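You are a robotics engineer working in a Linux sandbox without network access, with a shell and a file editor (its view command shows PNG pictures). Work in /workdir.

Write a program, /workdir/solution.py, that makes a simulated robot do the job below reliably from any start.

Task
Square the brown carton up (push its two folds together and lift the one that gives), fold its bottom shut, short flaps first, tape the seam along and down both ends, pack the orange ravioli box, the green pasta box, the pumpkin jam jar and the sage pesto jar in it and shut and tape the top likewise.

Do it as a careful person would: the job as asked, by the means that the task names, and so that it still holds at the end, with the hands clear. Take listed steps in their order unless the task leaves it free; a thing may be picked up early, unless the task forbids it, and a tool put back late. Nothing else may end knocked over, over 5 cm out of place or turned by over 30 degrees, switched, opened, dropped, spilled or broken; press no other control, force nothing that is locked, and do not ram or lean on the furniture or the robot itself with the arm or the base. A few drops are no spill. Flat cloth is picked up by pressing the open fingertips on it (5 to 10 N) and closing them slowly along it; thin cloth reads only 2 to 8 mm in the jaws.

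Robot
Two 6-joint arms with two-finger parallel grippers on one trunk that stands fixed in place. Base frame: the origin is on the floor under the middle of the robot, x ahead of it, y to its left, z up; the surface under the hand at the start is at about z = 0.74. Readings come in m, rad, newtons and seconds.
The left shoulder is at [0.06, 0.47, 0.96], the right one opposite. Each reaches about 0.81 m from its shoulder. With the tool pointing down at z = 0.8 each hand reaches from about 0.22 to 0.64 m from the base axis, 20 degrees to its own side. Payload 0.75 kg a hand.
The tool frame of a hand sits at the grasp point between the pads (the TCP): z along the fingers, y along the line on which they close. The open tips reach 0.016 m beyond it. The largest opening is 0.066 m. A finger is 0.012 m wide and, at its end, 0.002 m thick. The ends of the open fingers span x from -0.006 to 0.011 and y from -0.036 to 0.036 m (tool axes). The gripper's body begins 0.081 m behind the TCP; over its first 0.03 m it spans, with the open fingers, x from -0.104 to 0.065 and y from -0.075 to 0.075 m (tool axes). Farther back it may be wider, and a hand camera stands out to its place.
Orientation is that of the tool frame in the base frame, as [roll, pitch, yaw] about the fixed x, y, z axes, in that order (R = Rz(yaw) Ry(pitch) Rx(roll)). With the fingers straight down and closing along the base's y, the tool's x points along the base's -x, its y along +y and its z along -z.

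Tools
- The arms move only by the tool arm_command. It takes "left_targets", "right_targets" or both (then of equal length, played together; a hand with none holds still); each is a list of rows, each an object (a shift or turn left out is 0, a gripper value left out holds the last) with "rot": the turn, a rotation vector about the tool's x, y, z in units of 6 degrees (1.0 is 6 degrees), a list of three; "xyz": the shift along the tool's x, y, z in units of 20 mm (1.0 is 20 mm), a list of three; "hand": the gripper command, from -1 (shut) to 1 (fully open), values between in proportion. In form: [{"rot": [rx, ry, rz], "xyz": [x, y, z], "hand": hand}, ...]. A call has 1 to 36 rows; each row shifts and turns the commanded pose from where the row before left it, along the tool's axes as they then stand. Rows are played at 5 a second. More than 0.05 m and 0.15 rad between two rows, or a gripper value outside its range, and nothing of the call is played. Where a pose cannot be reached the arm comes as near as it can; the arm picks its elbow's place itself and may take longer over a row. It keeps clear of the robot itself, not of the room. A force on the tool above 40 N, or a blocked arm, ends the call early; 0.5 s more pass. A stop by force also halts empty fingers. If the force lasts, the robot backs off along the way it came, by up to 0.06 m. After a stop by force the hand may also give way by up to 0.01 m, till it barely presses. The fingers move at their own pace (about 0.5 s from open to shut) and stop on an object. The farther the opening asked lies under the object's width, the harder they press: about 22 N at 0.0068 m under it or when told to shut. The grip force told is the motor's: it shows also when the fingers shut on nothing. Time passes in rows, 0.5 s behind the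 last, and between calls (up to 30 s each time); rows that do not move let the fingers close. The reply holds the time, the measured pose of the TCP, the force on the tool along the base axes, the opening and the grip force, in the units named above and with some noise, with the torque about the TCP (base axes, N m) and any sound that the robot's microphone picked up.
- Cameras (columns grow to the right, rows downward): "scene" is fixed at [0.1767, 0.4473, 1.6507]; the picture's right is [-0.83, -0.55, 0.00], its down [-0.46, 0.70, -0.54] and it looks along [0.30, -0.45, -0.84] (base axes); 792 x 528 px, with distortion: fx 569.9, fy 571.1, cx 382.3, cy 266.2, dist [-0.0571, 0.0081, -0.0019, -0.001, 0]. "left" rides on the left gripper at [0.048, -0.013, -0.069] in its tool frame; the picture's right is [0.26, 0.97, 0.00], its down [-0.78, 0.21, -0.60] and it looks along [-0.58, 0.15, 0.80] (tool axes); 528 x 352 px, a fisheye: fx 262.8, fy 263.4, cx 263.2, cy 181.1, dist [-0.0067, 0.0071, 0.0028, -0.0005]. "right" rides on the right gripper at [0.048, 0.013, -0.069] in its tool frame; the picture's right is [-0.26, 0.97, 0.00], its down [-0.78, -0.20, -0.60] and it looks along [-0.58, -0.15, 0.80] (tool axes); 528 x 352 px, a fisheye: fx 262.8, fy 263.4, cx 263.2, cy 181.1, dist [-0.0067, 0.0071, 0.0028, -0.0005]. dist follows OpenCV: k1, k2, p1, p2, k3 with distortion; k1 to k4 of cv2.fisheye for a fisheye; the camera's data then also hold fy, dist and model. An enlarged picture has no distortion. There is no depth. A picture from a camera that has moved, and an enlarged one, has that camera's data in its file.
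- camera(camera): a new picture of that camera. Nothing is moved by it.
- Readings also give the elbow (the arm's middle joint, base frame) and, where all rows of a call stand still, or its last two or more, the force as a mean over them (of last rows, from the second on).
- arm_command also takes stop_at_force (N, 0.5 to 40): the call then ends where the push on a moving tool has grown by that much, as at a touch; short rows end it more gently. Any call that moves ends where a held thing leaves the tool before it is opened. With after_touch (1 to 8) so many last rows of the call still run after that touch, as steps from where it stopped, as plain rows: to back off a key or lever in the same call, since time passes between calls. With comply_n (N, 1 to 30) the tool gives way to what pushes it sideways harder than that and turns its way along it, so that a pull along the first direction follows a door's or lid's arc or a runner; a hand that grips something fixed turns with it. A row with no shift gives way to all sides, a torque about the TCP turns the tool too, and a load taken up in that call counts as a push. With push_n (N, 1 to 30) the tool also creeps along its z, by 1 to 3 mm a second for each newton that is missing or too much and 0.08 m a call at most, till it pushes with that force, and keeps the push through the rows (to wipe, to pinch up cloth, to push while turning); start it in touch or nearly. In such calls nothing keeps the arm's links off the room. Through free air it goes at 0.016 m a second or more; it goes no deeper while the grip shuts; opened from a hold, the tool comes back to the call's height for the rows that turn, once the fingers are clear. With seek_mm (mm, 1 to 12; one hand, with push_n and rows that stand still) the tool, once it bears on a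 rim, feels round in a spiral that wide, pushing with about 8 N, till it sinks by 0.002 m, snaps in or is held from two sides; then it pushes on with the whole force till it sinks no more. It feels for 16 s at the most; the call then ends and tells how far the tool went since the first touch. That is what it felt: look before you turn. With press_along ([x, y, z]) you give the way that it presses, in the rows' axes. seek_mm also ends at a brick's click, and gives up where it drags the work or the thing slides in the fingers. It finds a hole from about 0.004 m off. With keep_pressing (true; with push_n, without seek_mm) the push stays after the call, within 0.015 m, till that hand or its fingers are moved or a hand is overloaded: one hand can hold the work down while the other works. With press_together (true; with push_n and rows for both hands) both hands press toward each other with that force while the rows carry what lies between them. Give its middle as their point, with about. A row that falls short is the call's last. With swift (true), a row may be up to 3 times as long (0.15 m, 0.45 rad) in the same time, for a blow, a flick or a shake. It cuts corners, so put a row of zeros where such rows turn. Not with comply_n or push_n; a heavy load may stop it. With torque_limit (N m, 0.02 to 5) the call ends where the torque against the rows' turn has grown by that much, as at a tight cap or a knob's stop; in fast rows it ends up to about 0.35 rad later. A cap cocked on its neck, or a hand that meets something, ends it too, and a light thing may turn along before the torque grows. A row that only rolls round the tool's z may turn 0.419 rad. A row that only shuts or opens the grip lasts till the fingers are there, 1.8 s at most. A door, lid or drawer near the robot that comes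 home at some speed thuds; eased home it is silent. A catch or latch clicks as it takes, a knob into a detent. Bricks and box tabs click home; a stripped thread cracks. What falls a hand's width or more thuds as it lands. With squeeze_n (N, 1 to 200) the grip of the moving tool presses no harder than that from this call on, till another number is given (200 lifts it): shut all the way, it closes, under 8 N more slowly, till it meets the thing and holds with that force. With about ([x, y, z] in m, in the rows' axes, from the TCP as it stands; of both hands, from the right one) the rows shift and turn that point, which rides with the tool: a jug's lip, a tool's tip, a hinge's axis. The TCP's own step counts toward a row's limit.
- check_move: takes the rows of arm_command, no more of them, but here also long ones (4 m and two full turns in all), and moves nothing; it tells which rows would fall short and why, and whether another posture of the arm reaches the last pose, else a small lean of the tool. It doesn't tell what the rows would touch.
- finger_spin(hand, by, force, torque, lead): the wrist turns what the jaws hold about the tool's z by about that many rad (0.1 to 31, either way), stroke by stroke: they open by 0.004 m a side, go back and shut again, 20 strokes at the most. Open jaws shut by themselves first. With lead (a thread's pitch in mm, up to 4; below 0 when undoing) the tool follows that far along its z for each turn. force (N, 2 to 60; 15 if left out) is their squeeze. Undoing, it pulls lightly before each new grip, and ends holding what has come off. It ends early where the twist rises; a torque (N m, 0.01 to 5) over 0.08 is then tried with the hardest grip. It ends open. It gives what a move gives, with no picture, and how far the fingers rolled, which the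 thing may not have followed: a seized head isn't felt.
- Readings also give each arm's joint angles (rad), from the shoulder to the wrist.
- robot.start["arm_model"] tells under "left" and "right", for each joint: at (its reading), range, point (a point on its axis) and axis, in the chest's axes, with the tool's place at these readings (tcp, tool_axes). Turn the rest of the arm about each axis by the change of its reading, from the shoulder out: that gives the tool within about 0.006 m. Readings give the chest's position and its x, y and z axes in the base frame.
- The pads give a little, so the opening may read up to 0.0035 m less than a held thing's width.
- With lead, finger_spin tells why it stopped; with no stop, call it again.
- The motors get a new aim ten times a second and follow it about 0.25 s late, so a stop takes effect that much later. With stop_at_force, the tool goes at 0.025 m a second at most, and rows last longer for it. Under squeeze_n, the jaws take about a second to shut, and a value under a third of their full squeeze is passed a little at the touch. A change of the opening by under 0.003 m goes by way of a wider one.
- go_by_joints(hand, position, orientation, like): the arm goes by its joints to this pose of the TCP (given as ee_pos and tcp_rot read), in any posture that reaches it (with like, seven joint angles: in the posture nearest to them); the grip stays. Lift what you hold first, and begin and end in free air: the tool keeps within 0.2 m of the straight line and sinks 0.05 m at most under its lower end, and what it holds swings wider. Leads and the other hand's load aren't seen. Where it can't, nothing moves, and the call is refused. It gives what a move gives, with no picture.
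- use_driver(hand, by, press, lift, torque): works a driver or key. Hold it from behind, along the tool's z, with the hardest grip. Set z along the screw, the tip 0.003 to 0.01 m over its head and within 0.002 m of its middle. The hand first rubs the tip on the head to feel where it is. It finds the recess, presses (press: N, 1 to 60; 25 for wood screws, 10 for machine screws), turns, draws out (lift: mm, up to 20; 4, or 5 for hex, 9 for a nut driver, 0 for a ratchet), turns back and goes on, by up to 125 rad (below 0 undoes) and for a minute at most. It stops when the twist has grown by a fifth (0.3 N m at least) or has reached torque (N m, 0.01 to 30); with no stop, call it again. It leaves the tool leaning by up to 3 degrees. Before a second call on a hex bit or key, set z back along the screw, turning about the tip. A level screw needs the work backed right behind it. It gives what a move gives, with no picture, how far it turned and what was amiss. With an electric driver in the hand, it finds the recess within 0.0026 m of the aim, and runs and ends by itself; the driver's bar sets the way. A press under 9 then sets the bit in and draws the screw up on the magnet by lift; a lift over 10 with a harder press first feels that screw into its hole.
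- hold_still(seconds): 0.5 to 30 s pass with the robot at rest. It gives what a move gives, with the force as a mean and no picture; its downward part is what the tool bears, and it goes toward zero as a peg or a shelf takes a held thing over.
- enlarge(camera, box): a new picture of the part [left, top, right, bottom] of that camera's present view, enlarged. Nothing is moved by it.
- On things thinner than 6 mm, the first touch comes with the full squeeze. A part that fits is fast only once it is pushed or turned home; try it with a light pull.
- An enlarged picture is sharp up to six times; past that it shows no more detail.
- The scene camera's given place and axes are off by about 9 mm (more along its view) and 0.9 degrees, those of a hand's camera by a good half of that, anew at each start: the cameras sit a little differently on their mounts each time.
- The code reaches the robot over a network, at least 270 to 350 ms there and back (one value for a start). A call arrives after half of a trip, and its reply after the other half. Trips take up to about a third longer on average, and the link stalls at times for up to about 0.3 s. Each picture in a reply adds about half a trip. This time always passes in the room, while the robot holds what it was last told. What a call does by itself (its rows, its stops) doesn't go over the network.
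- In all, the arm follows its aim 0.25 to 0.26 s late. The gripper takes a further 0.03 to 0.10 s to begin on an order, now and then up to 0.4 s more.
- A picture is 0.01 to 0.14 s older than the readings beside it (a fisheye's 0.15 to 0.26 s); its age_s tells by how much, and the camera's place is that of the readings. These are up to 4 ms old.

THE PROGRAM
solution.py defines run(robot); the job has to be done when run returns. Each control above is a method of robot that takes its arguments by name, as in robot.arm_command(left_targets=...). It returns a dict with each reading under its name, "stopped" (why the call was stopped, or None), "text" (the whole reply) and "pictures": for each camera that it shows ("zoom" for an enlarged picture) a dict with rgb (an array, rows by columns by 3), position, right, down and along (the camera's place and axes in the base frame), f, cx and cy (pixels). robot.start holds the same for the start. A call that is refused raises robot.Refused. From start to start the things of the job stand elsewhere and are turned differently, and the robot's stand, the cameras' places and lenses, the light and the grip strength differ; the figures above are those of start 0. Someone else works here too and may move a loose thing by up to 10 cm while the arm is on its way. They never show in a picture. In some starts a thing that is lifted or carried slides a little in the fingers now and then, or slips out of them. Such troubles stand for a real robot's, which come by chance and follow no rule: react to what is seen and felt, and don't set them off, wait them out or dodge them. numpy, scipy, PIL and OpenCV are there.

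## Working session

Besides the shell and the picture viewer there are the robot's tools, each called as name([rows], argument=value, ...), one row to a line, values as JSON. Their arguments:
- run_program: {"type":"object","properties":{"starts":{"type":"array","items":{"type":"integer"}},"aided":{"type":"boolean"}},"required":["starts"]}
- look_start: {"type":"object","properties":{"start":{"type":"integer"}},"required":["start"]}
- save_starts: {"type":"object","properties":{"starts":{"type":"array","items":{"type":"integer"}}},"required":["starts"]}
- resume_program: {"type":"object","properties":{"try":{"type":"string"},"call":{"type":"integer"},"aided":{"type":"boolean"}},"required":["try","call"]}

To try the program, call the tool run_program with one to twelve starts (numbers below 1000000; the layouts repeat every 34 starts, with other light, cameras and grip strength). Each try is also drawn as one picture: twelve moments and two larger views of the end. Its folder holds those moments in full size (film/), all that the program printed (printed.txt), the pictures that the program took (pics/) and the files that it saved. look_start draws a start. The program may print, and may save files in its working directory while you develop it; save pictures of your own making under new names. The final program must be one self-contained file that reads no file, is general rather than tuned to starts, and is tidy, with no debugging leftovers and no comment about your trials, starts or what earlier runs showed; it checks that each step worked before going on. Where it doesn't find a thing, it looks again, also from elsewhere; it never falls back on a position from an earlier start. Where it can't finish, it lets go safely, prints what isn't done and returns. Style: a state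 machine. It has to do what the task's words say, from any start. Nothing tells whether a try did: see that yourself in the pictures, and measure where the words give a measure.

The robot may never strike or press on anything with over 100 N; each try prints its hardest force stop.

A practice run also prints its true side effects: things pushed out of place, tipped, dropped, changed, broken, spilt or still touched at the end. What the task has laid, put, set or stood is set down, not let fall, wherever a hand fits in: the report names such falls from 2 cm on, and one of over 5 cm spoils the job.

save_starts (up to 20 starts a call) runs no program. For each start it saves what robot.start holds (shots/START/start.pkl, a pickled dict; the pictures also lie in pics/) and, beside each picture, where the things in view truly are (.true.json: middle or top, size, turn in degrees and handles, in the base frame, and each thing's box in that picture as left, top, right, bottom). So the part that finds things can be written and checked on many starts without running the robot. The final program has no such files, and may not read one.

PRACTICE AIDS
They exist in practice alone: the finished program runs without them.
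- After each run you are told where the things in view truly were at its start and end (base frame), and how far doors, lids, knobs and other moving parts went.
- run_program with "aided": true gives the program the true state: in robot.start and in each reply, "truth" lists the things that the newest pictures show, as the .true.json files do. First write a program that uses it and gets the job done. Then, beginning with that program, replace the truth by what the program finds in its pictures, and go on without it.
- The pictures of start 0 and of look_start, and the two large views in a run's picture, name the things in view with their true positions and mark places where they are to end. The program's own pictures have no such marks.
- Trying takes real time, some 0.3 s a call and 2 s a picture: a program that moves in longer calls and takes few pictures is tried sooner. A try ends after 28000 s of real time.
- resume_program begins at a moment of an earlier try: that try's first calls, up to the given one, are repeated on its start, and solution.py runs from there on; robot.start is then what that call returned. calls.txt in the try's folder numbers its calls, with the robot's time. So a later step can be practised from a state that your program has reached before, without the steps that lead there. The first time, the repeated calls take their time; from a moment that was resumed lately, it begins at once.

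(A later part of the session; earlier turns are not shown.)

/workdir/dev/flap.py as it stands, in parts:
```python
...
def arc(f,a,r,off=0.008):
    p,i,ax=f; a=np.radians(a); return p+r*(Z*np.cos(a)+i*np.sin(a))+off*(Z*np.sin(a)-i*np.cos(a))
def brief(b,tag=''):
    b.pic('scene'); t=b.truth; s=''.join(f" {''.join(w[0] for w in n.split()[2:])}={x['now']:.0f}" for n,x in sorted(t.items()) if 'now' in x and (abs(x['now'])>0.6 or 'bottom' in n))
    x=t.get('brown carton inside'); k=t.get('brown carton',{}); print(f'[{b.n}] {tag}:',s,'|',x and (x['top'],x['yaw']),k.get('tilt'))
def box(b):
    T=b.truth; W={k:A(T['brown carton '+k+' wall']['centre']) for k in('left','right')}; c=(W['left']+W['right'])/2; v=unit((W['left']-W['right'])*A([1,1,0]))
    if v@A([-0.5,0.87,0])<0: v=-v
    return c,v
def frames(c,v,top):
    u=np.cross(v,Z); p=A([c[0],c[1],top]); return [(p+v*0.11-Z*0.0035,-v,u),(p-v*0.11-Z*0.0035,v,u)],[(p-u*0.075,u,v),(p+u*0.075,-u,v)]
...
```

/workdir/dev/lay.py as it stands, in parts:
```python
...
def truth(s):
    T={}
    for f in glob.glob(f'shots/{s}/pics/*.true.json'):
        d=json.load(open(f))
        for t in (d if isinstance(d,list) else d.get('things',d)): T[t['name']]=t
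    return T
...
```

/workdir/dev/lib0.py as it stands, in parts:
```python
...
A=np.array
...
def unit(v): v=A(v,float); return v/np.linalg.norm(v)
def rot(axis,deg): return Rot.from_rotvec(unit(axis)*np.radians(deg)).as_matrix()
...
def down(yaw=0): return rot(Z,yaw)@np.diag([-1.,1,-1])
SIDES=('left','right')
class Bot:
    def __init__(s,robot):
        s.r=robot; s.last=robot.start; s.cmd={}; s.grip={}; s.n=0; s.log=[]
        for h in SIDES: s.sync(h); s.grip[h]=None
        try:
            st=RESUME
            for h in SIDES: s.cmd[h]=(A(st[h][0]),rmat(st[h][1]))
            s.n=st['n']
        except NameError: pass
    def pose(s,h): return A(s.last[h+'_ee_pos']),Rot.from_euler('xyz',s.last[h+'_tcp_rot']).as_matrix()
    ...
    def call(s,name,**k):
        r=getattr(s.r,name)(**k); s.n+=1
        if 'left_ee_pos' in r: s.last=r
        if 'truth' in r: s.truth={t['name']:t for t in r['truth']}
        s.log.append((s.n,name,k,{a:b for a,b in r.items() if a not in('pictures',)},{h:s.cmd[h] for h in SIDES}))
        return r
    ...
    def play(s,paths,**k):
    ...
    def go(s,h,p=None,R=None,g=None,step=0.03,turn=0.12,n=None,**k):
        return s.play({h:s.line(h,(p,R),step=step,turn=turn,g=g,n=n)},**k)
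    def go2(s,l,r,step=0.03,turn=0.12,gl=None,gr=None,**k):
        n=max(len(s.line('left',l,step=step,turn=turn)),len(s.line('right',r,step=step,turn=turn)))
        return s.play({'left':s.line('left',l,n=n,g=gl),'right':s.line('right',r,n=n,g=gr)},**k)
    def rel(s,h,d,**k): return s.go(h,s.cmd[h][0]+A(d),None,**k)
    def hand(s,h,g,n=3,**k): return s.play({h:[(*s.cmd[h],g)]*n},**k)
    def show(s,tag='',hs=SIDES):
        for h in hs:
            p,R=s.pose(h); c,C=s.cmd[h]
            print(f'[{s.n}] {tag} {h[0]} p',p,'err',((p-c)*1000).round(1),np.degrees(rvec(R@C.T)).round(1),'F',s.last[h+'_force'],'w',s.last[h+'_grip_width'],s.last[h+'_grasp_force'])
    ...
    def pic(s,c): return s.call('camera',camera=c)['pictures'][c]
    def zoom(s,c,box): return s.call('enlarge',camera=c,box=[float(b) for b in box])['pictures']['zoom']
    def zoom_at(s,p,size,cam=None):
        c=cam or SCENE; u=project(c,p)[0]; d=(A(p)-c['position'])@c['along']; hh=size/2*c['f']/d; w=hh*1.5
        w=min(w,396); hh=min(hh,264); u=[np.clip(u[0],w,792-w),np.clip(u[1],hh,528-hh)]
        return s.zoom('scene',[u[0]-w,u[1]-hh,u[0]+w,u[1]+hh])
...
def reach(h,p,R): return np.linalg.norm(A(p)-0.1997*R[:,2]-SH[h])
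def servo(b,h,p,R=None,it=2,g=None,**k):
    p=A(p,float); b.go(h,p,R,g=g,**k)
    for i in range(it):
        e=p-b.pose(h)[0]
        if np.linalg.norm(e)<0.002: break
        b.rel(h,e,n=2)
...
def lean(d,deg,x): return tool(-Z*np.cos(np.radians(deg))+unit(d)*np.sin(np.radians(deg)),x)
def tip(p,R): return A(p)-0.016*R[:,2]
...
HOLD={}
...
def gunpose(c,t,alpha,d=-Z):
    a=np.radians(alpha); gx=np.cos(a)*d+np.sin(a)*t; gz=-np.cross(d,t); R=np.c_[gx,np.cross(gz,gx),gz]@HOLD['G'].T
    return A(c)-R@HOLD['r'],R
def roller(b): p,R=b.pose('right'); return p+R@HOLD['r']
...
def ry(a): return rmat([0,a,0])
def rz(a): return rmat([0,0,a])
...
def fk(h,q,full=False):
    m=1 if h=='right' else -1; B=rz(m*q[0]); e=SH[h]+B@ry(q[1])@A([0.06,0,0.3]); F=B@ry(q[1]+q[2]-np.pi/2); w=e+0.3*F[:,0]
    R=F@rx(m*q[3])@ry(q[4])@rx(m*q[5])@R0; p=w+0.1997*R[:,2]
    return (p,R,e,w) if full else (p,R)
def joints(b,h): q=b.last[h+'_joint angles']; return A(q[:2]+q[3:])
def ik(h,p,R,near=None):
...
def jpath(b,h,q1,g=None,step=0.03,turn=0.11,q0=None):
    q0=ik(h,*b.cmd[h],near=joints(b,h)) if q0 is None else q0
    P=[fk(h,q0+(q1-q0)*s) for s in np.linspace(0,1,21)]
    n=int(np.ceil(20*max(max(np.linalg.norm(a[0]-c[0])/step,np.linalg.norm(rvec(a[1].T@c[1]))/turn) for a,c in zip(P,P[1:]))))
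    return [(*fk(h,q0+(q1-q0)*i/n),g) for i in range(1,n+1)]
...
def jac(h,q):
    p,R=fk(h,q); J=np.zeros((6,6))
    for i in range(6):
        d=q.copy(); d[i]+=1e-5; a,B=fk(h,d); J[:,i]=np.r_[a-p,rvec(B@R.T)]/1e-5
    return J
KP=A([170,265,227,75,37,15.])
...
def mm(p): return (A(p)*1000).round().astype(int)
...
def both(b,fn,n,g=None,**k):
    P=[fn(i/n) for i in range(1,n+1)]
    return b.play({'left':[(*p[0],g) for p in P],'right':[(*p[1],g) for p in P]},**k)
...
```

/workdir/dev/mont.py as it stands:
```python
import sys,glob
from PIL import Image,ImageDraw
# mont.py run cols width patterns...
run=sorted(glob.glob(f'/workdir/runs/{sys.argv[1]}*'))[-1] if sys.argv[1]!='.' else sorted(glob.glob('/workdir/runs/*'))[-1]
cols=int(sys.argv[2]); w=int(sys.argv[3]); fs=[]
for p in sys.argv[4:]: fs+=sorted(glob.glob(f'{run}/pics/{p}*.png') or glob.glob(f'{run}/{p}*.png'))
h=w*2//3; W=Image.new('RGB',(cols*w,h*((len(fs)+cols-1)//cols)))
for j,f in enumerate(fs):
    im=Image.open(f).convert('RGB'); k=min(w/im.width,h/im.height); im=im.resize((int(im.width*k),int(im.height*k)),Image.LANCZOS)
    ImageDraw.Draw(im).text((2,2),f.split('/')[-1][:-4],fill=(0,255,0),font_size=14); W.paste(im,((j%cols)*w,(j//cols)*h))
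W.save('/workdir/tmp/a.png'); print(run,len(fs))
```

View /workdir/tmp/a.png

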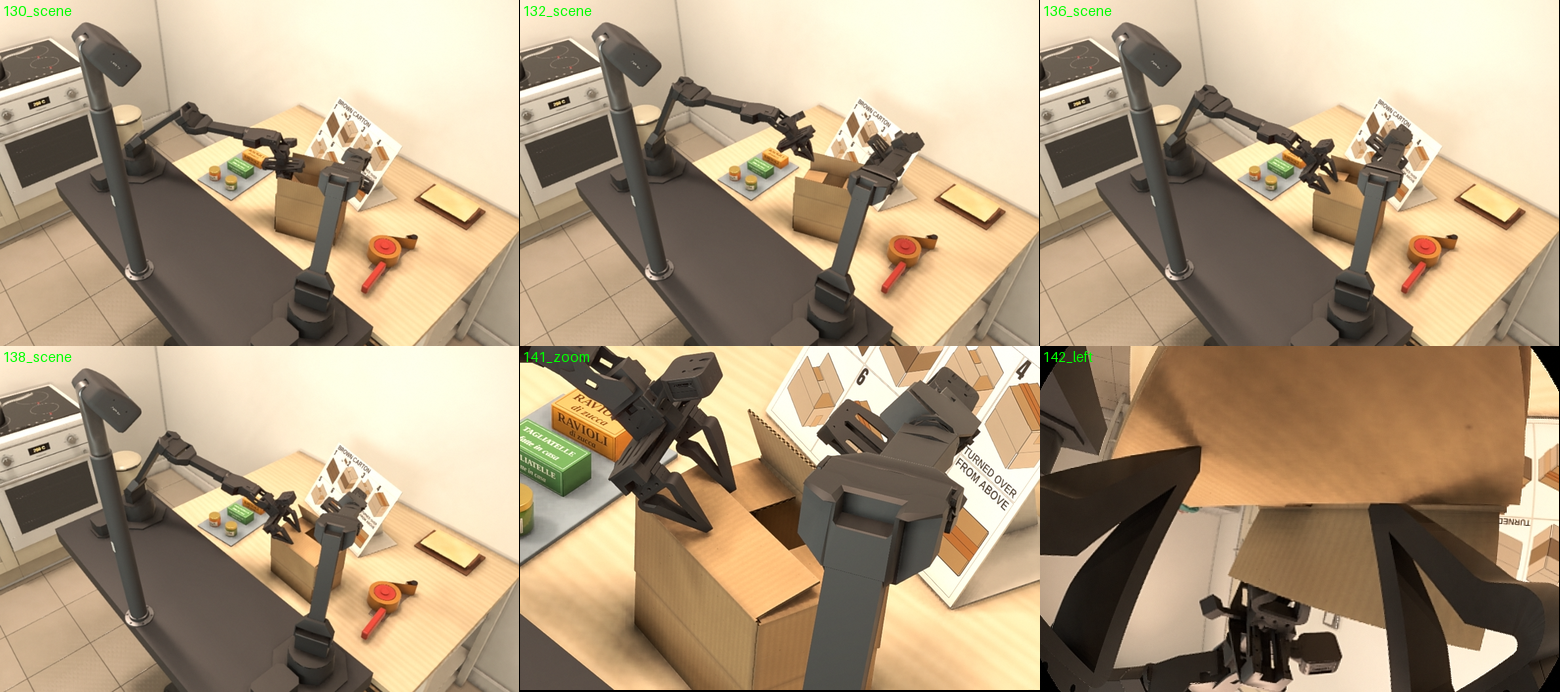

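```bash
cd /workdir
cat >> dev/flap.py <<'E'
def longs(b,G,a,r,off,up=0,fw=0,sl=0.015,sr=0.015):
    u,v=G[0][1],G[0][2]; RL=lean(-v,45,v); RR=lean(u,45,-u)
    return (tip(arc(G[1],a,r,off)+v*sl+Z*up+u*(0.034-fw),RL),RL),(tip(arc(G[0],a,r,off)+v*sr+Z*up,RR),RR)
OFF={h:np.zeros(3) for h in SIDES}
def track(b,fn,segs,n,gain=0.7,lim=0.04):
    for k in range(segs):
        def f(s):
            P=fn((k+s)/segs); return [(p+OFF[h],R) for h,(p,R) in zip(SIDES,P)]
        both(b,f,n)
        for h,(p,R) in zip(SIDES,fn((k+1)/segs)):
            o=OFF[h]+gain*(p-b.pose(h)[0]); OFF[h]=o*min(1,lim/np.linalg.norm(o))
E
cat > dev/e18.py <<'E'
def main(b):
    b.pic('scene'); c,v=box(b); F,G=frames(c,v,0.9165); u=G[0][1]
    b.go2(*longs(b,G,0,0.06,0.03,0.06),gl=1,gr=1); print(joints(b,'left'),joints(b,'right')); b.go2(*longs(b,G,0,0.06,0.025))
    track(b,lambda s:longs(b,G,30*s,0.06,0.025-0.02*s),2,3); brief(b,'30'); b.show()
    track(b,lambda s:longs(b,G,30+30*s,0.06-0.005*s,0.005),2,3); brief(b,'60'); b.show()
    track(b,lambda s:longs(b,G,60+30*s,0.055-0.005*s,0.005-0.002*s,sl=0.015+0.02*s),3,3); brief(b,'90'); b.show(); print(OFF)
    track(b,lambda s:longs(b,G,90,0.05,0.003,fw=0.059*s,sl=0.035+0.035*s),2,5); brief(b,'over'); b.show()
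    b.rel('right',Z*0.10-u*0.05); brief(b,'left only'); b.show()
    b.zoom_at(c+Z*0.05,0.35); b.pic('left')
E
./mk -r 030 103 dev/flap.py dev/e18.py; python3 - <<'E'
exec(open('/workdir/dev/lib0.py').read()+open('/workdir/dev/flap.py').read())
F,G=frames(A([0.409,-0.139,0.866]),rot(Z,26)@Y,0.9165)
for P in(longs(0,G,0,0.06,0.03,0.06),longs(0,G,0,0.06,0.025),longs(0,G,90,0.055,-0.005),longs(0,G,90,0.055,-0.005,fw=0.054,sl=0.07)):
    print([(round(reach(h,*p),3),ik(h,*p) and ik(h,*p)[0].round(1)) for h,p in zip(SIDES,P)])
E
```

```text
runs/030_start14 camera
[(np.float64(0.609), None), (np.float64(0.344), array([ 1.1, -0.3,  2.1, -0.7,  0.8,  1. ]))]
[(np.float64(0.587), array([ 0.8,  0.8,  0.7,  0.3,  0.9, -0.4])), (np.float64(0.311), array([ 1.1, -0.2,  2.3, -0.9,  0.6,  1.3]))]
[(np.float64(0.552), array([ 0.9,  0.8,  1. ,  0.2,  0.6, -0.3])), (np.float64(0.344), array([ 1. ,  0.1,  2.1, -1.1,  0.4,  1.5]))]
[(np.float64(0.491), array([ 1. ,  0.5,  1.4,  0.2,  0.4, -0.2])), (np.float64(0.344), array([ 1. ,  0.1,  2.1, -1.1,  0.4,  1.5]))]
```

```bash
cd /workdir; sed -i 's/longs(b,G,0,0.06,0.03,0.06)/longs(b,G,0,0.06,0.025,0.04)/' dev/e18.py; sed -i 's/RL=lean(-v,45,v); RR=lean(u,45,-u)/RL=lean(-v,50,v); RR=lean(u,40,-u)/' dev/flap.py; ./mk -r 030 103 dev/flap.py dev/e18.py
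```

```text
runs/030_start14 camera
```

resume_program(try="runs/030_start14", call=103, aided=true)

```text
start 14: the program ran to its end; ended at 368 s after 20 calls; force stops 0; side effects: pc carton back bottom is still touched; pc carton front bottom is still touched; picture: runs/031_start14/film.png
truly, at the start (base frame, m): brown carton middle [0.369, -0.03, 0.742], turned -72.0 degrees; orange ravioli box middle [0.518, 0.282, 0.768], turned -83.0 degrees; brown carton inside top [0.327, -0.044, 0.818], turned -72.0 degrees; green pasta box middle [0.424, 0.271, 0.768], turned -83.0 degrees; pumpkin jam jar middle [0.314, 0.306, 0.772], turned -83.0 degrees; sage pesto jar middle [0.325, 0.211, 0.772], turned -83.0 degrees; gift board middle [0.414, 0.27, 0.744], turned -83.0 degrees; brown carton left wall middle [0.358, 0.004, 0.748], turned to 2.0 degrees (shut 90.0, open 0.0); brown carton left bottom flap middle [0.278, -0.023, 0.748], turned to 0.0 degrees (shut 90.0, open 0.0); brown carton front bottom flap middle [0.285, -0.058, 0.742], turned to 0.0 degrees (shut 90.0, open 0.0); brown carton left top flap middle [0.439, 0.031, 0.748], turned to 0.0 degrees (shut 90.0, open 0.0); brown carton front top flap middle [0.454, -0.002, 0.742], turned to 0.0 degrees (shut 90.0, open 0.0); brown carton back wall middle [0.417, -0.172, 0.751], turned to 178.0 degrees (shut 90.0, open 0.0); brown carton back bottom flap middle [0.332, -0.2, 0.751], turned to 0.0 degrees (shut 90.0, open 0.0); brown carton back top flap middle [0.501, -0.144, 0.751], turned to 0.0 degrees (shut 90.0, open 0.0); brown carton right bottom flap middle [0.347, -0.232, 0.744], turned to -0.0 degrees (shut 90.0, open 0.0)
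truly, at the end (base frame, m): brown carton middle [0.319, -0.18, 0.864], turned -58.0 degrees; orange ravioli box middle [0.518, 0.282, 0.768], turned -83.0 degrees; brown carton inside top [0.384, -0.14, 0.91], turned -58.0 degrees; green pasta box middle [0.424, 0.271, 0.768], turned -83.0 degrees; pumpkin jam jar middle [0.314, 0.306, 0.772], turned -83.0 degrees; sage pesto jar middle [0.325, 0.211, 0.772], turned -83.0 degrees; brown carton left bottom flap middle [0.346, -0.078, 0.912], turned to 89.7 degrees (shut 90.0, open 0.0); brown carton back bottom flap middle [0.418, -0.121, 0.919], turned to 85.7 degrees (shut 90.0, open 0.0); brown carton front bottom flap middle [0.351, -0.16, 0.915], turned to 90.0 degrees (shut 90.0, open 0.0); brown carton left wall middle [0.326, -0.045, 0.865], turned to 89.5 degrees (shut 90.0, open 0.0); brown carton back wall middle [0.451, -0.1, 0.867], turned to 90.5 degrees (shut 90.0, open 0.0); brown carton right bottom flap middle [0.423, -0.203, 0.912], turned to 89.7 degrees (shut 90.0, open 0.0); brown carton left top flap middle [0.328, -0.044, 0.78], turned to -0.0 degrees (shut 90.0, open 0.0); brown carton right wall middle [0.444, -0.235, 0.865], turned to 89.5 degrees (shut 90.0, open 0.0); brown carton front top flap middle [0.329, -0.174, 0.777], turned to 15.1 degrees (shut 90.0, open 0.0); brown carton right top flap middle [0.445, -0.235, 0.78], turned to 0.0 degrees (shut 90.0, open 0.0)
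truly, parts that move: brown carton left wall turns from 90 (shut) to 0 (open) degrees: 2 at the start, 2 to 91.8 on the way, 89.5 at the end; brown carton left bottom flap turns from 90 (shut) to 0 (open) degrees: 0 at the start, 0 to 136.5 on the way, 89.7 at the end; brown carton front bottom flap turns from 90 (shut) to 0 (open) degrees: 0 at the start, -1.3 to 90.4 on the way, 90 at the end; brown carton left top flap turns from 90 (shut) to 0 (open) degrees: 0 at the start, 0 to 0 on the way, -0 at the end; brown carton front top flap turns from 90 (shut) to 0 (open) degrees: 0 at the start, -3.2 to 15.3 on the way, 15.1 at the end; brown carton back wall turns from 90 (shut) to 0 (open) degrees: 178 at the start, 88.2 to 178 on the way, 90.5 at the end; brown carton back bottom flap turns from 90 (shut) to 0 (open) degrees: 0 at the start, -0.4 to 90.3 on the way, 85.7 at the end; brown carton back top flap turns from 90 (shut) to 0 (open) degrees: 0 at the start, -2.2 to 4.8 on the way, -2.2 at the end
[ 0.794  0.749  0.717  0.321  0.838 -0.438] [ 1.087 -0.258  2.1   -0.597  0.785  0.946]
[109] 30:  bbf=24 btf=3 bw=90 fbf=28 ftf=-1 lbf=84 lw=90 rbf=86 rw=90 | None 90
[109]  l p [ 0.4796 -0.0747  0.9911] err [11.2  5.9 15.5] [-0.5 -1.6  0.9] F [12.0, -6.4, 7.6] w 0.0652 0.0
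[109]  r p [ 0.35   -0.1563  0.9923] err [-2.2 -6.5 17.5] [ 0.6 -2.3 -0.5] F [-7.6, -9.8, 4.8] w 0.0651 0.1
[112] 60:  bbf=53 btf=1 bw=90 fbf=64 lbf=88 lw=90 rbf=88 rw=90 | None 90
[112]  l p [ 0.4533 -0.0899  0.9691] err [ 6.6  1.9 28.2] [-1.4 -2.1  0.6] F [5.7, -3.0, 9.9] w 0.0657 0.0
[112]  r p [ 0.3694 -0.1433  0.9636] err [ 1.6 -3.8 21.2] [ 0.8 -2.6 -0.6] F [-4.9, -7.6, 6.9] w 0.0653 0.1
[116] 90:  bbf=90 btf=3 bw=91 fbf=90 ftf=-2 lbf=90 lw=89 rbf=90 rw=89 | None 90
[116]  l p [ 0.4378 -0.0762  0.9311] err [ 0.5 -5.2 19.8] [-1.2 -1.2  0.3] F [7.8, -9.6, 6.2] w 0.0661 0.0
[116]  r p [ 0.3732 -0.1383  0.9411] err [ 5.8  4.8 35.4] [ 1.5 -4.2  1. ] F [-1.9, 3.3, 15.4] w 0.0654 0.1
{'left': array([-0.0016,  0.004 , -0.0194]), 'right': array([-0.0052, -0.0035, -0.0326])}
[119] over:  bbf=87 bw=91 fbf=90 ftf=8 lbf=91 lw=89 rbf=91 rw=89 | None 90
[119]  l p [ 0.3953 -0.0586  0.9299] err [29.   6.4 19.9] [-1.9 -2.2  3. ] F [24.8, -16.7, 2.7] w 0.0642 0.0
[119]  r p [ 0.3668 -0.1328  0.9395] err [ 2.  16.7 46.1] [ 2.4 -5.7  3.3] F [-8.1, 9.2, 27.4] w 0.064 0.0
[121] left only:  bbf=86 btf=-2 bw=90 fbf=90 ftf=15 lbf=90 lw=90 rbf=90 rw=90 | None 89
[121]  l p [ 0.3761 -0.067   0.9301] err [ 9.8 -2.  20.1] [-1.5 -2.3  0.9] F [8.6, -9.6, 4.8] w 0.0655 0.0
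[121]  r p [ 0.3193 -0.1742  0.994 ] err [-0.6 -2.6  0.6] [-1.  -1.4 -0.1] F [0.0, 0.1, -6.1] w 0.0658 0.1
```

```bash
cd /workdir; ls runs/031*/pics | grep png; python3 dev/mont.py . 3 520 '1[4-9]*scene' '*zoom' '*left' 
```

```text
135_scene.png
136_scene.png
141_scene.png
144_scene.png
148_scene.png
151_scene.png
153_scene.png
154_zoom.png
155_left.png
/workdir/runs/031_start14 7
```

View /workdir/tmp/a.png

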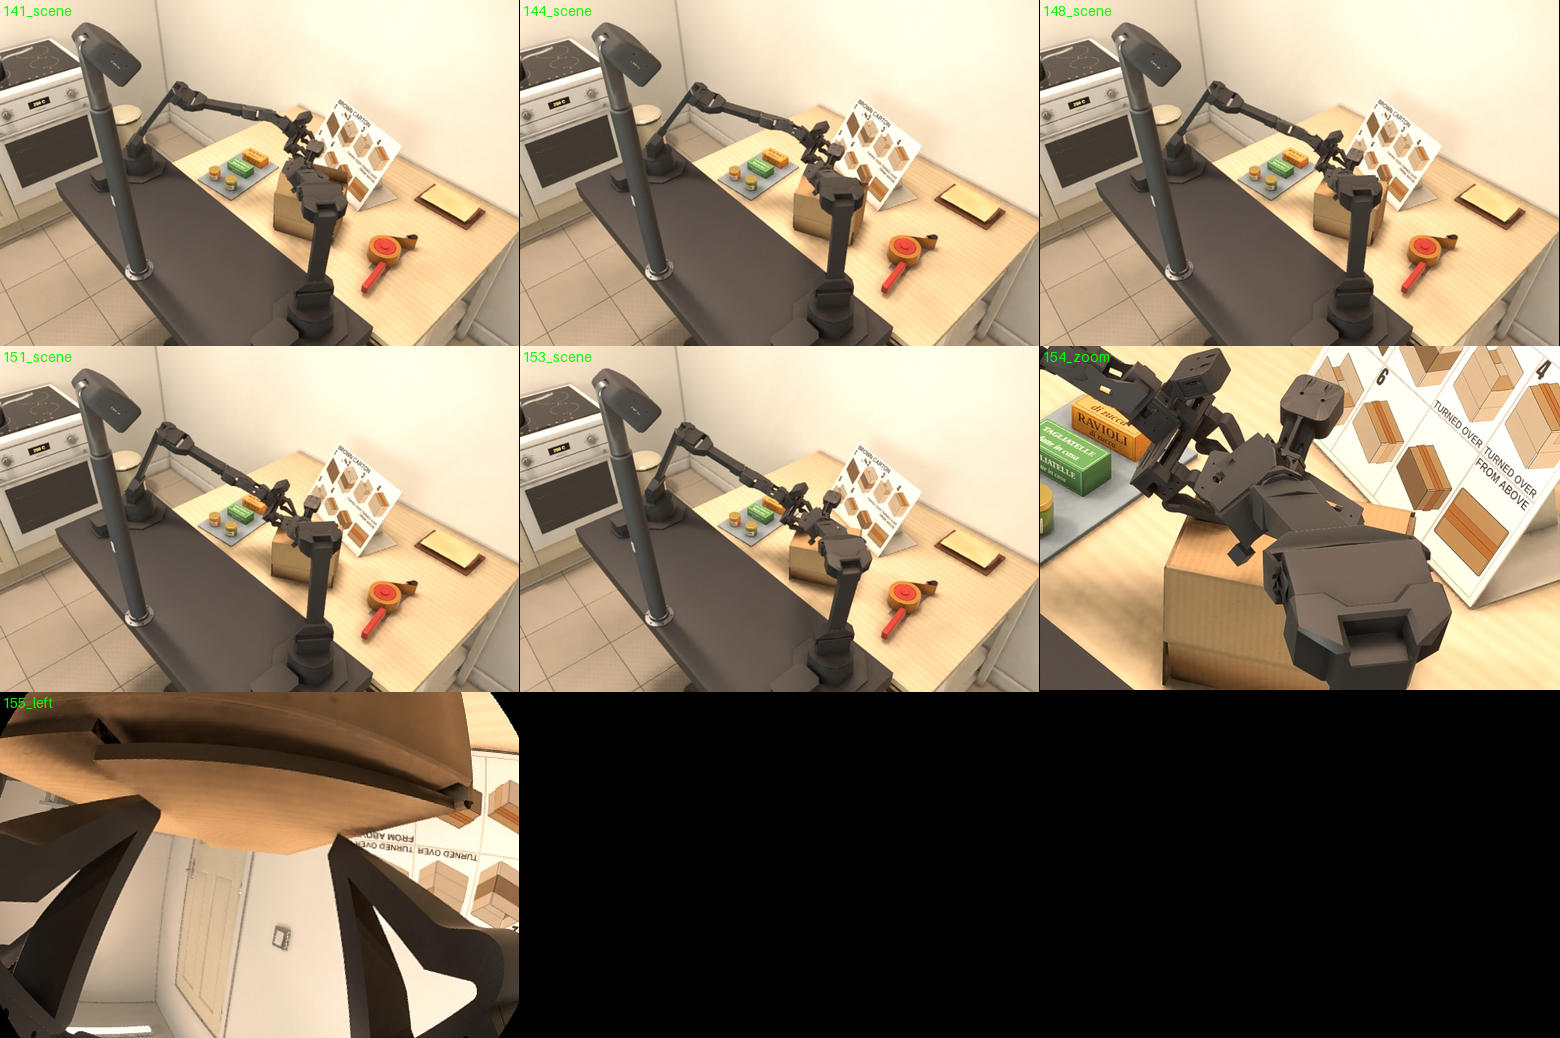

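```bash
cd /workdir
cat > dev/gun.py <<'E'
def gunfit(b,tag=''):
    g=b.truth.get('red tape gun')
    if not g: print(tag,'gun unseen'); return
    p,R=b.pose('right'); c=R.T@(A(g['centre'])-p); hd=R.T@(A(g['handles'][0])-p); d=unit(c-hd)
    be=np.arctan2(d[2],d[0]); G=rz(np.pi)@ry(be)@np.diag([-1.,1,-1]); tw=np.arcsin(d@G[:,1])-np.arctan2(0.0167,0.0893); G=G@rz(tw)
    r=(c+hd)/2+G@(A([0.1415,-0.0505,0])-A([-0.0446,-0.0083,0]))
    print(f'[{b.n}] {tag} gun beta {np.degrees(be):.1f} twist {np.degrees(tw):.1f} grip',mm(G.T@-c),'roller in hand',mm(r),'world',mm(p+R@r)); return G,r
def gun_at(b,c,t,ha,F=(0,0,0)):
    p,R=gunpose(c,t,-ha); F=A(F,float)
    q=ik('right',p,R,near=joints(b,'right'))
    return fk('right',q+jac('right',q).T@np.r_[F,np.cross(A(c)-p,F)]/KP)
def gpath(b,pts,t,n):
    out=[]
    for (c0,h0,F0),(c1,h1,F1) in zip(pts,pts[1:]):
        for s in np.arange(1,n+1)/n: out.append((*gun_at(b,c0+(c1-c0)*s,t,h0+(h1-h0)*s,F0+(F1-F0)*s),None))
    return b.play({'right':out})
def pickgun(b):
    g=b.truth['red tape gun']; Rg=rot(Z,g['yaw']); p=A(g['centre'])+Rg@A([-0.05,-0.0167,0]); p[2]=0.768; R=down(g['yaw']+180)
    q=ik('right',p+Z*0.22,R)[0]; q[5]=np.clip(q[5],-3.0,3.0); print(q); R=fk('right',q)[1]
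    b.play({'right':jpath(b,'right',q,g=0.4,turn=0.14)})
    servo(b,'right',p+Z*0.05,R); servo(b,'right',p,R,step=0.015); b.hand('right',-1,n=5)
    b.rel('right',[0,0,0.24],step=0.02); b.call('hold_still',seconds=1); b.pic('scene'); return gunfit(b,'lifted')
E
cat > dev/e19.py <<'E'
def main(b):
    b.rel('right',[0,-0.12,0.05]); b.pic('scene'); c,t=box(b); print(c,t); c[2]=0.92
    HOLD['G'],HOLD['r']=pickgun(b); O=np.zeros(3)
    q=ik('right',*gunpose(c-t*0.19-Z*0.03,t,25))[0]; print(q); b.play({'right':jpath(b,'right',q,turn=0.1)}); b.pic('scene'); HOLD['G'],HOLD['r']=gunfit(b,'upright')
    gpath(b,[(c-t*0.19-Z*0.03,-25,O),(c-t*0.145-Z*0.055,-25,O)],t,5); b.zoom_at(c-t*0.12,0.3); b.show('near',['right']); print(mm(roller(b)))
    gpath(b,[(c-t*0.145-Z*0.055,-25,O),(c-t*0.1255-Z*0.055,-25,t*7)],t,6); b.zoom_at(c-t*0.12,0.3); b.show('press',['right']); gunfit(b)
    gpath(b,[(c-t*0.1255-Z*0.055,-25,t*7),(c-t*0.1255-Z*0.005,-25,t*7+Z*4)],t,10); b.zoom_at(c-t*0.12,0.3); b.show('up',['right']); gunfit(b)
    gpath(b,[(c-t*0.1255-Z*0.005,-25,t*7+Z*4),(c-t*0.122+Z*0.008,-20,t*6+Z*0),(c-t*0.11+Z*0.012,-15,t*4-Z*7),(c-t*0.07+Z*0.012,-5,t*4-Z*8),(c-t*0.03+Z*0.012,0,t*4-Z*8)],t,5); b.zoom_at(c-t*0.08,0.3); b.show('top'); gunfit(b); brief(b); b.pic('left')
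E
./mk -r 031 123 dev/flap.py dev/gun.py dev/e19.py; tail -3 runs/031*/calls.txt
```

```text
runs/031_start14 camera
121 366.6 s camera
122 367.1 s enlarge
123 367.7 s camera
```

resume_program(try="runs/031_start14", call=123, aided=true)

```text
start 14: the program crashed; ended at 371 s after 3 calls; force stops 0; side effects: pc carton back bottom is still touched; pc carton front bottom is still touched; picture: runs/032_start14/film.png
truly, at the start (base frame, m): brown carton middle [0.369, -0.03, 0.742], turned -72.0 degrees; orange ravioli box middle [0.518, 0.282, 0.768], turned -83.0 degrees; brown carton inside top [0.327, -0.044, 0.818], turned -72.0 degrees; green pasta box middle [0.424, 0.271, 0.768], turned -83.0 degrees; pumpkin jam jar middle [0.314, 0.306, 0.772], turned -83.0 degrees; sage pesto jar middle [0.325, 0.211, 0.772], turned -83.0 degrees; gift board middle [0.414, 0.27, 0.744], turned -83.0 degrees; brown carton left wall middle [0.358, 0.004, 0.748], turned to 2.0 degrees (shut 90.0, open 0.0); brown carton left bottom flap middle [0.278, -0.023, 0.748], turned to 0.0 degrees (shut 90.0, open 0.0); brown carton front bottom flap middle [0.285, -0.058, 0.742], turned to 0.0 degrees (shut 90.0, open 0.0); brown carton left top flap middle [0.439, 0.031, 0.748], turned to 0.0 degrees (shut 90.0, open 0.0); brown carton front top flap middle [0.454, -0.002, 0.742], turned to 0.0 degrees (shut 90.0, open 0.0); brown carton back wall middle [0.417, -0.172, 0.751], turned to 178.0 degrees (shut 90.0, open 0.0); brown carton back bottom flap middle [0.332, -0.2, 0.751], turned to 0.0 degrees (shut 90.0, open 0.0); brown carton back top flap middle [0.501, -0.144, 0.751], turned to 0.0 degrees (shut 90.0, open 0.0); brown carton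 right bottom flap middle [0.347, -0.232, 0.744], turned to -0.0 degrees (shut 90.0, open 0.0)
truly, at the end (base frame, m): brown carton middle [0.319, -0.18, 0.864], turned -58.0 degrees; orange ravioli box middle [0.518, 0.282, 0.768], turned -83.0 degrees; brown carton inside top [0.384, -0.14, 0.91], turned -58.0 degrees; green pasta box middle [0.424, 0.271, 0.768], turned -83.0 degrees; pumpkin jam jar middle [0.314, 0.306, 0.772], turned -83.0 degrees; sage pesto jar middle [0.325, 0.211, 0.772], turned -83.0 degrees; brown carton left bottom flap middle [0.345, -0.078, 0.912], turned to 89.7 degrees (shut 90.0, open 0.0); brown carton back bottom flap middle [0.417, -0.121, 0.92], turned to 85.7 degrees (shut 90.0, open 0.0); brown carton left wall middle [0.326, -0.045, 0.865], turned to 89.5 degrees (shut 90.0, open 0.0); brown carton front bottom flap middle [0.351, -0.16, 0.915], turned to 90.0 degrees (shut 90.0, open 0.0); brown carton back wall middle [0.45, -0.1, 0.867], turned to 90.5 degrees (shut 90.0, open 0.0); brown carton right bottom flap middle [0.423, -0.203, 0.912], turned to 89.7 degrees (shut 90.0, open 0.0); brown carton left top flap middle [0.327, -0.044, 0.78], turned to -0.0 degrees (shut 90.0, open 0.0); brown carton right wall middle [0.443, -0.235, 0.866], turned to 89.5 degrees (shut 90.0, open 0.0); brown carton front top flap middle [0.329, -0.174, 0.777], turned to 15.1 degrees (shut 90.0, open 0.0); brown carton right top flap middle [0.444, -0.235, 0.781], turned to 0.0 degrees (shut 90.0, open 0.0)
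truly, parts that move: brown carton left wall turns from 90 (shut) to 0 (open) degrees: 2 at the start, 2 to 90.1 on the way, 89.5 at the end; brown carton left bottom flap turns from 90 (shut) to 0 (open) degrees: 0 at the start, 0 to 90.6 on the way, 89.7 at the end; brown carton front bottom flap turns from 90 (shut) to 0 (open) degrees: 0 at the start, -1.3 to 90.4 on the way, 90 at the end; brown carton left top flap turns from 90 (shut) to 0 (open) degrees: 0 at the start, 0 to 0 on the way, -0 at the end; brown carton front top flap turns from 90 (shut) to 0 (open) degrees: 0 at the start, -3.2 to 15.3 on the way, 15.1 at the end; brown carton back wall turns from 90 (shut) to 0 (open) degrees: 178 at the start, 89.9 to 178 on the way, 90.5 at the end; brown carton back bottom flap turns from 90 (shut) to 0 (open) degrees: 0 at the start, -0.4 to 90.3 on the way, 85.7 at the end; brown carton back top flap turns from 90 (shut) to 0 (open) degrees: 0 at the start, -2.2 to 4.8 on the way, -2.2 at the end
[ 0.3845 -0.14    0.8655] [-0.5243  0.8515 -0.    ]
Traceback (most recent call last):
  File "solution.py", line 107, in run
    try: main(b)
         ~~~~^^^
  File "solution.py", line 267, in main
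    HOLD['G'],HOLD['r']=pickgun(b); O=np.zeros(3)
                        ~~~~~~~^^^
  File "solution.py", line 260, in pickgun
    g=b.truth['red tape gun']; Rg=rot(Z,g['yaw']); p=A(g['centre'])+Rg@A([-0.05,-0.0167,0]); p[2]=0.768; R=down(g['yaw']+180)
      ~~~~~~~^^^^^^^^^^^^^^^^
KeyError: 'red tape gun'
```

```bash
cd /workdir; ls runs/032*/pics | grep png; python3 dev/mont.py . 3 520 '*zoom' '*left' '16*scene'
```

```text
158_left.png
159_scene.png
161_scene.png
/workdir/runs/032_start14 2
```

```bash
cd /workdir; python3 - <<'E'
s=open('dev/lib0.py').read()
s=s.replace("if 'truth' in r: s.truth={t['name']:t for t in r['truth']}","if 'truth' in r: s.truth={t['name']:t for t in r['truth']}; s.seen.update(s.truth)")
s=s.replace("s.n=0; s.log=[]","s.n=0; s.log=[]; s.seen={}")
open('dev/lib0.py','w').write(s)
s=open('dev/gun.py').read()
s=s.replace("g=b.truth['red tape gun']; Rg","g=b.seen.get('red tape gun',{'centre':[0.453,-0.438,0.769],'yaw':9}); Rg")
s=s.replace("    if not g: print(tag,'gun unseen'); return\n","    if not g: print(tag,'gun unseen'); return HOLD.get('G'),HOLD.get('r')\n")
open('dev/gun.py','w').write(s)
E
./mk -r 031 123 dev/flap.py dev/gun.py dev/e19.py
```

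```text
runs/031_start14 camera
```

resume_program(try="runs/031_start14", call=123, aided=true)

```text
start 14: the program ran to its end; ended at 418 s after 26 calls; force stops 0; side effects: pc gun is still touched; pc carton back bottom is still touched; pc carton front bottom is still touched; picture: runs/033_start14/film.png
truly, at the start (base frame, m): brown carton middle [0.369, -0.03, 0.742], turned -72.0 degrees; orange ravioli box middle [0.518, 0.282, 0.768], turned -83.0 degrees; brown carton inside top [0.327, -0.044, 0.818], turned -72.0 degrees; green pasta box middle [0.424, 0.271, 0.768], turned -83.0 degrees; pumpkin jam jar middle [0.314, 0.306, 0.772], turned -83.0 degrees; sage pesto jar middle [0.325, 0.211, 0.772], turned -83.0 degrees; gift board middle [0.414, 0.27, 0.744], turned -83.0 degrees; brown carton left wall middle [0.358, 0.004, 0.748], turned to 2.0 degrees (shut 90.0, open 0.0); brown carton left bottom flap middle [0.278, -0.023, 0.748], turned to 0.0 degrees (shut 90.0, open 0.0); brown carton front bottom flap middle [0.285, -0.058, 0.742], turned to 0.0 degrees (shut 90.0, open 0.0); brown carton left top flap middle [0.439, 0.031, 0.748], turned to 0.0 degrees (shut 90.0, open 0.0); brown carton front top flap middle [0.454, -0.002, 0.742], turned to 0.0 degrees (shut 90.0, open 0.0); brown carton back wall middle [0.417, -0.172, 0.751], turned to 178.0 degrees (shut 90.0, open 0.0); brown carton back bottom flap middle [0.332, -0.2, 0.751], turned to 0.0 degrees (shut 90.0, open 0.0); brown carton back top flap middle [0.501, -0.144, 0.751], turned to 0.0 degrees (shut 90.0, open 0.0); brown carton right bottom flap middle [0.347, -0.232, 0.744], turned to -0.0 degrees (shut 90.0, open 0.0)
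truly, at the end (base frame, m): brown carton middle [0.273, -0.157, 0.866], turned -64.0 degrees; orange ravioli box middle [0.518, 0.282, 0.768], turned -83.0 degrees; brown carton inside top [0.342, -0.123, 0.911], turned -64.0 degrees; green pasta box middle [0.424, 0.271, 0.768], turned -83.0 degrees; pumpkin jam jar middle [0.314, 0.306, 0.772], turned -83.0 degrees; sage pesto jar middle [0.325, 0.211, 0.772], turned -83.0 degrees; brown carton back bottom flap middle [0.384, -0.103, 0.941], turned to 51.4 degrees (shut 90.0, open 0.0); brown carton left bottom flap middle [0.309, -0.057, 0.914], turned to 88.8 degrees (shut 90.0, open 0.0); brown carton back wall middle [0.411, -0.09, 0.867], turned to 90.4 degrees (shut 90.0, open 0.0); red tape gun middle [0.423, -0.245, 1.052], turned -87.0 degrees; brown carton front bottom flap middle [0.306, -0.141, 0.927], turned to 75.1 degrees (shut 90.0, open 0.0); brown carton left wall middle [0.292, -0.023, 0.866], turned to 89.6 degrees (shut 90.0, open 0.0); brown carton right bottom flap middle [0.375, -0.189, 0.914], turned to 88.7 degrees (shut 90.0, open 0.0); brown carton back top flap middle [0.412, -0.089, 0.778], turned to -1.2 degrees (shut 90.0, open 0.0); brown carton right wall middle [0.392, -0.224, 0.867], turned to 89.6 degrees (shut 90.0, open 0.0); brown carton left top flap middle [0.293, -0.023, 0.781], turned to -0.0 degrees (shut 90.0, open 0.0)
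truly, parts that move: brown carton left wall turns from 90 (shut) to 0 (open) degrees: 2 at the start, 2 to 89.8 on the way, 89.6 at the end; brown carton left bottom flap turns from 90 (shut) to 0 (open) degrees: 0 at the start, 0 to 89.7 on the way, 88.8 at the end; brown carton front bottom flap turns from 90 (shut) to 0 (open) degrees: 0 at the start, 0 to 90 on the way, 75.1 at the end; brown carton left top flap turns from 90 (shut) to 0 (open) degrees: 0 at the start, 0 to 0 on the way, -0 at the end; brown carton front top flap turns from 90 (shut) to 0 (open) degrees: 0 at the start, 0 to 15.1 on the way, 4.8 at the end; brown carton back wall turns from 90 (shut) to 0 (open) degrees: 178 at the start, 90.2 to 178 on the way, 90.4 at the end; brown carton back bottom flap turns from 90 (shut) to 0 (open) degrees: 0 at the start, 0 to 85.7 on the way, 51.4 at the end; brown carton back top flap turns from 90 (shut) to 0 (open) degrees: 0 at the start, -1.2 to 0 on the way, -1.2 at the end
[ 0.3845 -0.14    0.8655] [-0.5243  0.8515 -0.    ]
[ 0.0222 -0.0154  1.8326 -0.      1.3244  3.    ]
[136] lifted gun beta 44.5 twist -2.7 grip [-58 -17 -10] roller in hand [147  43 130] world [ 543 -481  857]
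[-0.109   0.1641  1.6143  0.8646  1.0188 -0.8398]
[139] upright gun beta 48.8 twist -8.0 grip [-54 -17  -7] roller in hand [128  61 136] world [ 485 -285  917]
[141] near r p [ 0.5243 -0.3606  1.0247] err [-1.1 -4.8 -0.8] [-0.1  0.3  0.4] F [13.6, -0.4, -3.2] w 0.0219 26.1
[ 458 -269  864]
[143] press r p [ 0.5065 -0.3374  1.0238] err [  2.7 -12.2   1. ] [-1.5 -1.9  0.9] F [14.6, -5.4, -4.1] w 0.0223 26.4
[143]  gun beta 48.0 twist -4.3 grip [-56 -16  -8] roller in hand [135  49 137] world [ 435 -253  858]
  NOTE 144 ['heard: rip, rip']
[145] up r p [ 0.5068 -0.3352  1.0728] err [  1.5 -10.8  -6.6] [-1.7 -0.8  1.2] F [4.2, -2.7, -11.3] w 0.0227 26.2
[145]  gun beta 47.3 twist -2.9 grip [-55 -16  -9] roller in hand [137  44 135] world [ 434 -253  908]
  NOTE 146 ['heard: rip']
[147] top l p [ 0.3698 -0.0664  0.9308] err [ 3.5 -1.4 20.8] [-1.  -2.2  0. ] F [-1.0, 3.3, 5.3] w 0.0658 0.0
[147] top r p [ 0.4212 -0.2015  1.1125] err [  3.5 -14.4   2.1] [-4.1 -2.   1.3] F [1.9, -9.9, -11.0] w 0.0233 26.2
[147]  gun beta 44.4 twist 0.2 grip [-69 -25 -13] roller in hand [158  25 136] world [ 396 -235  906]
[148] :  bbf=51 bw=90 fbf=75 ftf=5 lbf=89 lw=90 rbf=89 | ([0.342, -0.123, 0.911], -64.0) 90
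```

```bash
cd /workdir; ls runs/033*/pics | grep png; python3 dev/mont.py . 3 520 '*zoom' '*left' '1[67]*scene'
```

```text
159_left.png
160_scene.png
162_scene.png
173_scene.png
176_scene.png
178_zoom.png
180_zoom.png
182_zoom.png
184_zoom.png
185_scene.png
186_left.png
/workdir/runs/033_start14 10
```

```bash
cd /workdir; python3 dev/mont.py . 3 520 173 178 180 182 184 186
```

```text
/workdir/runs/033_start14 6
```

View /workdir/tmp/a.png

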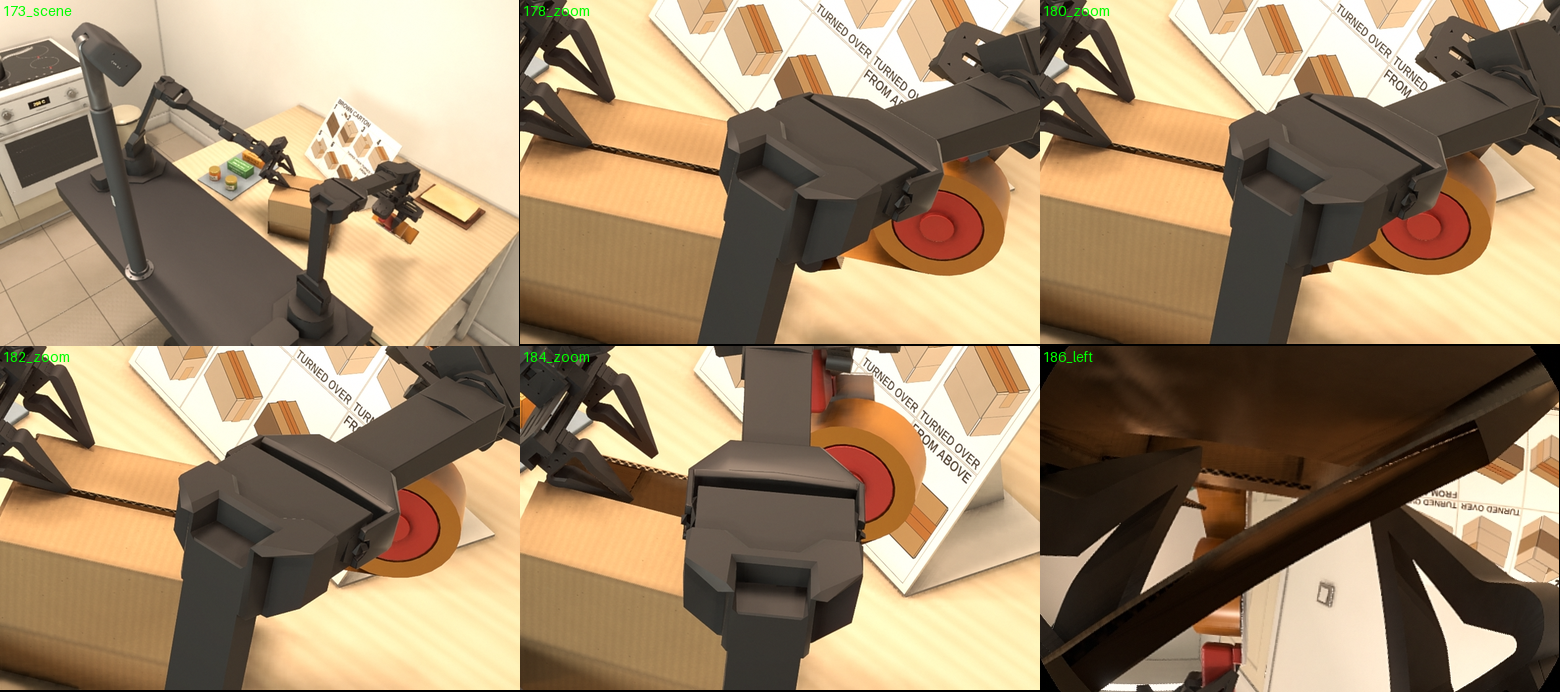

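```bash
cd /workdir
cat > dev/e20.py <<'E'
def main(b):
    b.rel('left',[0,0,-0.012],n=2); b.pic('scene'); c,t=box(b); print(c,t); c[2]=0.92; O=np.zeros(3)
    HOLD['G'],HOLD['r']=gunfit(b,'start')
    def st(tag): b.pic('scene'); gunfit(b,tag); print('   F',b.last['right_force'],'box',mm(box(b)[0]))
    gpath(b,[(c-t*0.1255-Z*0.005,-25,t*7+Z*4),(c-t*0.1255+Z*0.03,-25,t*2+Z*6)],t,8); st('up'); b.pic('left')
    gpath(b,[(c-t*0.1255+Z*0.03,-25,t*2+Z*6),(c-t*0.095+Z*0.03,-10,t*5+Z*4)],t,6); st('over'); b.pic('left')
    gpath(b,[(c-t*0.095+Z*0.03,-10,t*5+Z*4),(c-t*0.095+Z*0.012,-10,t*4-Z*6)],t,5); st('down'); b.pic('left')
    gpath(b,[(c-t*0.095+Z*0.012,-10,t*4-Z*6),(c-t*0.05+Z*0.012,0,t*6-Z*6)],t,8); st('roll'); b.pic('left')
    gpath(b,[(c-t*0.05+Z*0.012,0,t*6-Z*6),(c+t*0.0+Z*0.012,0,t*6-Z*6)],t,8); st('roll'); b.pic('left'); brief(b)
    b.rel('left',Z*0.06,step=0.015); b.go('left',c+t*0.10+Z*0.12,lean(-t,20,t)); brief(b,'left off'); b.pic('left'); b.zoom('left',[160,80,380,300]); b.pic('right')
E
./mk -r 033 145 dev/flap.py dev/gun.py dev/e20.py
```

```text
runs/033_start14 enlarge
```

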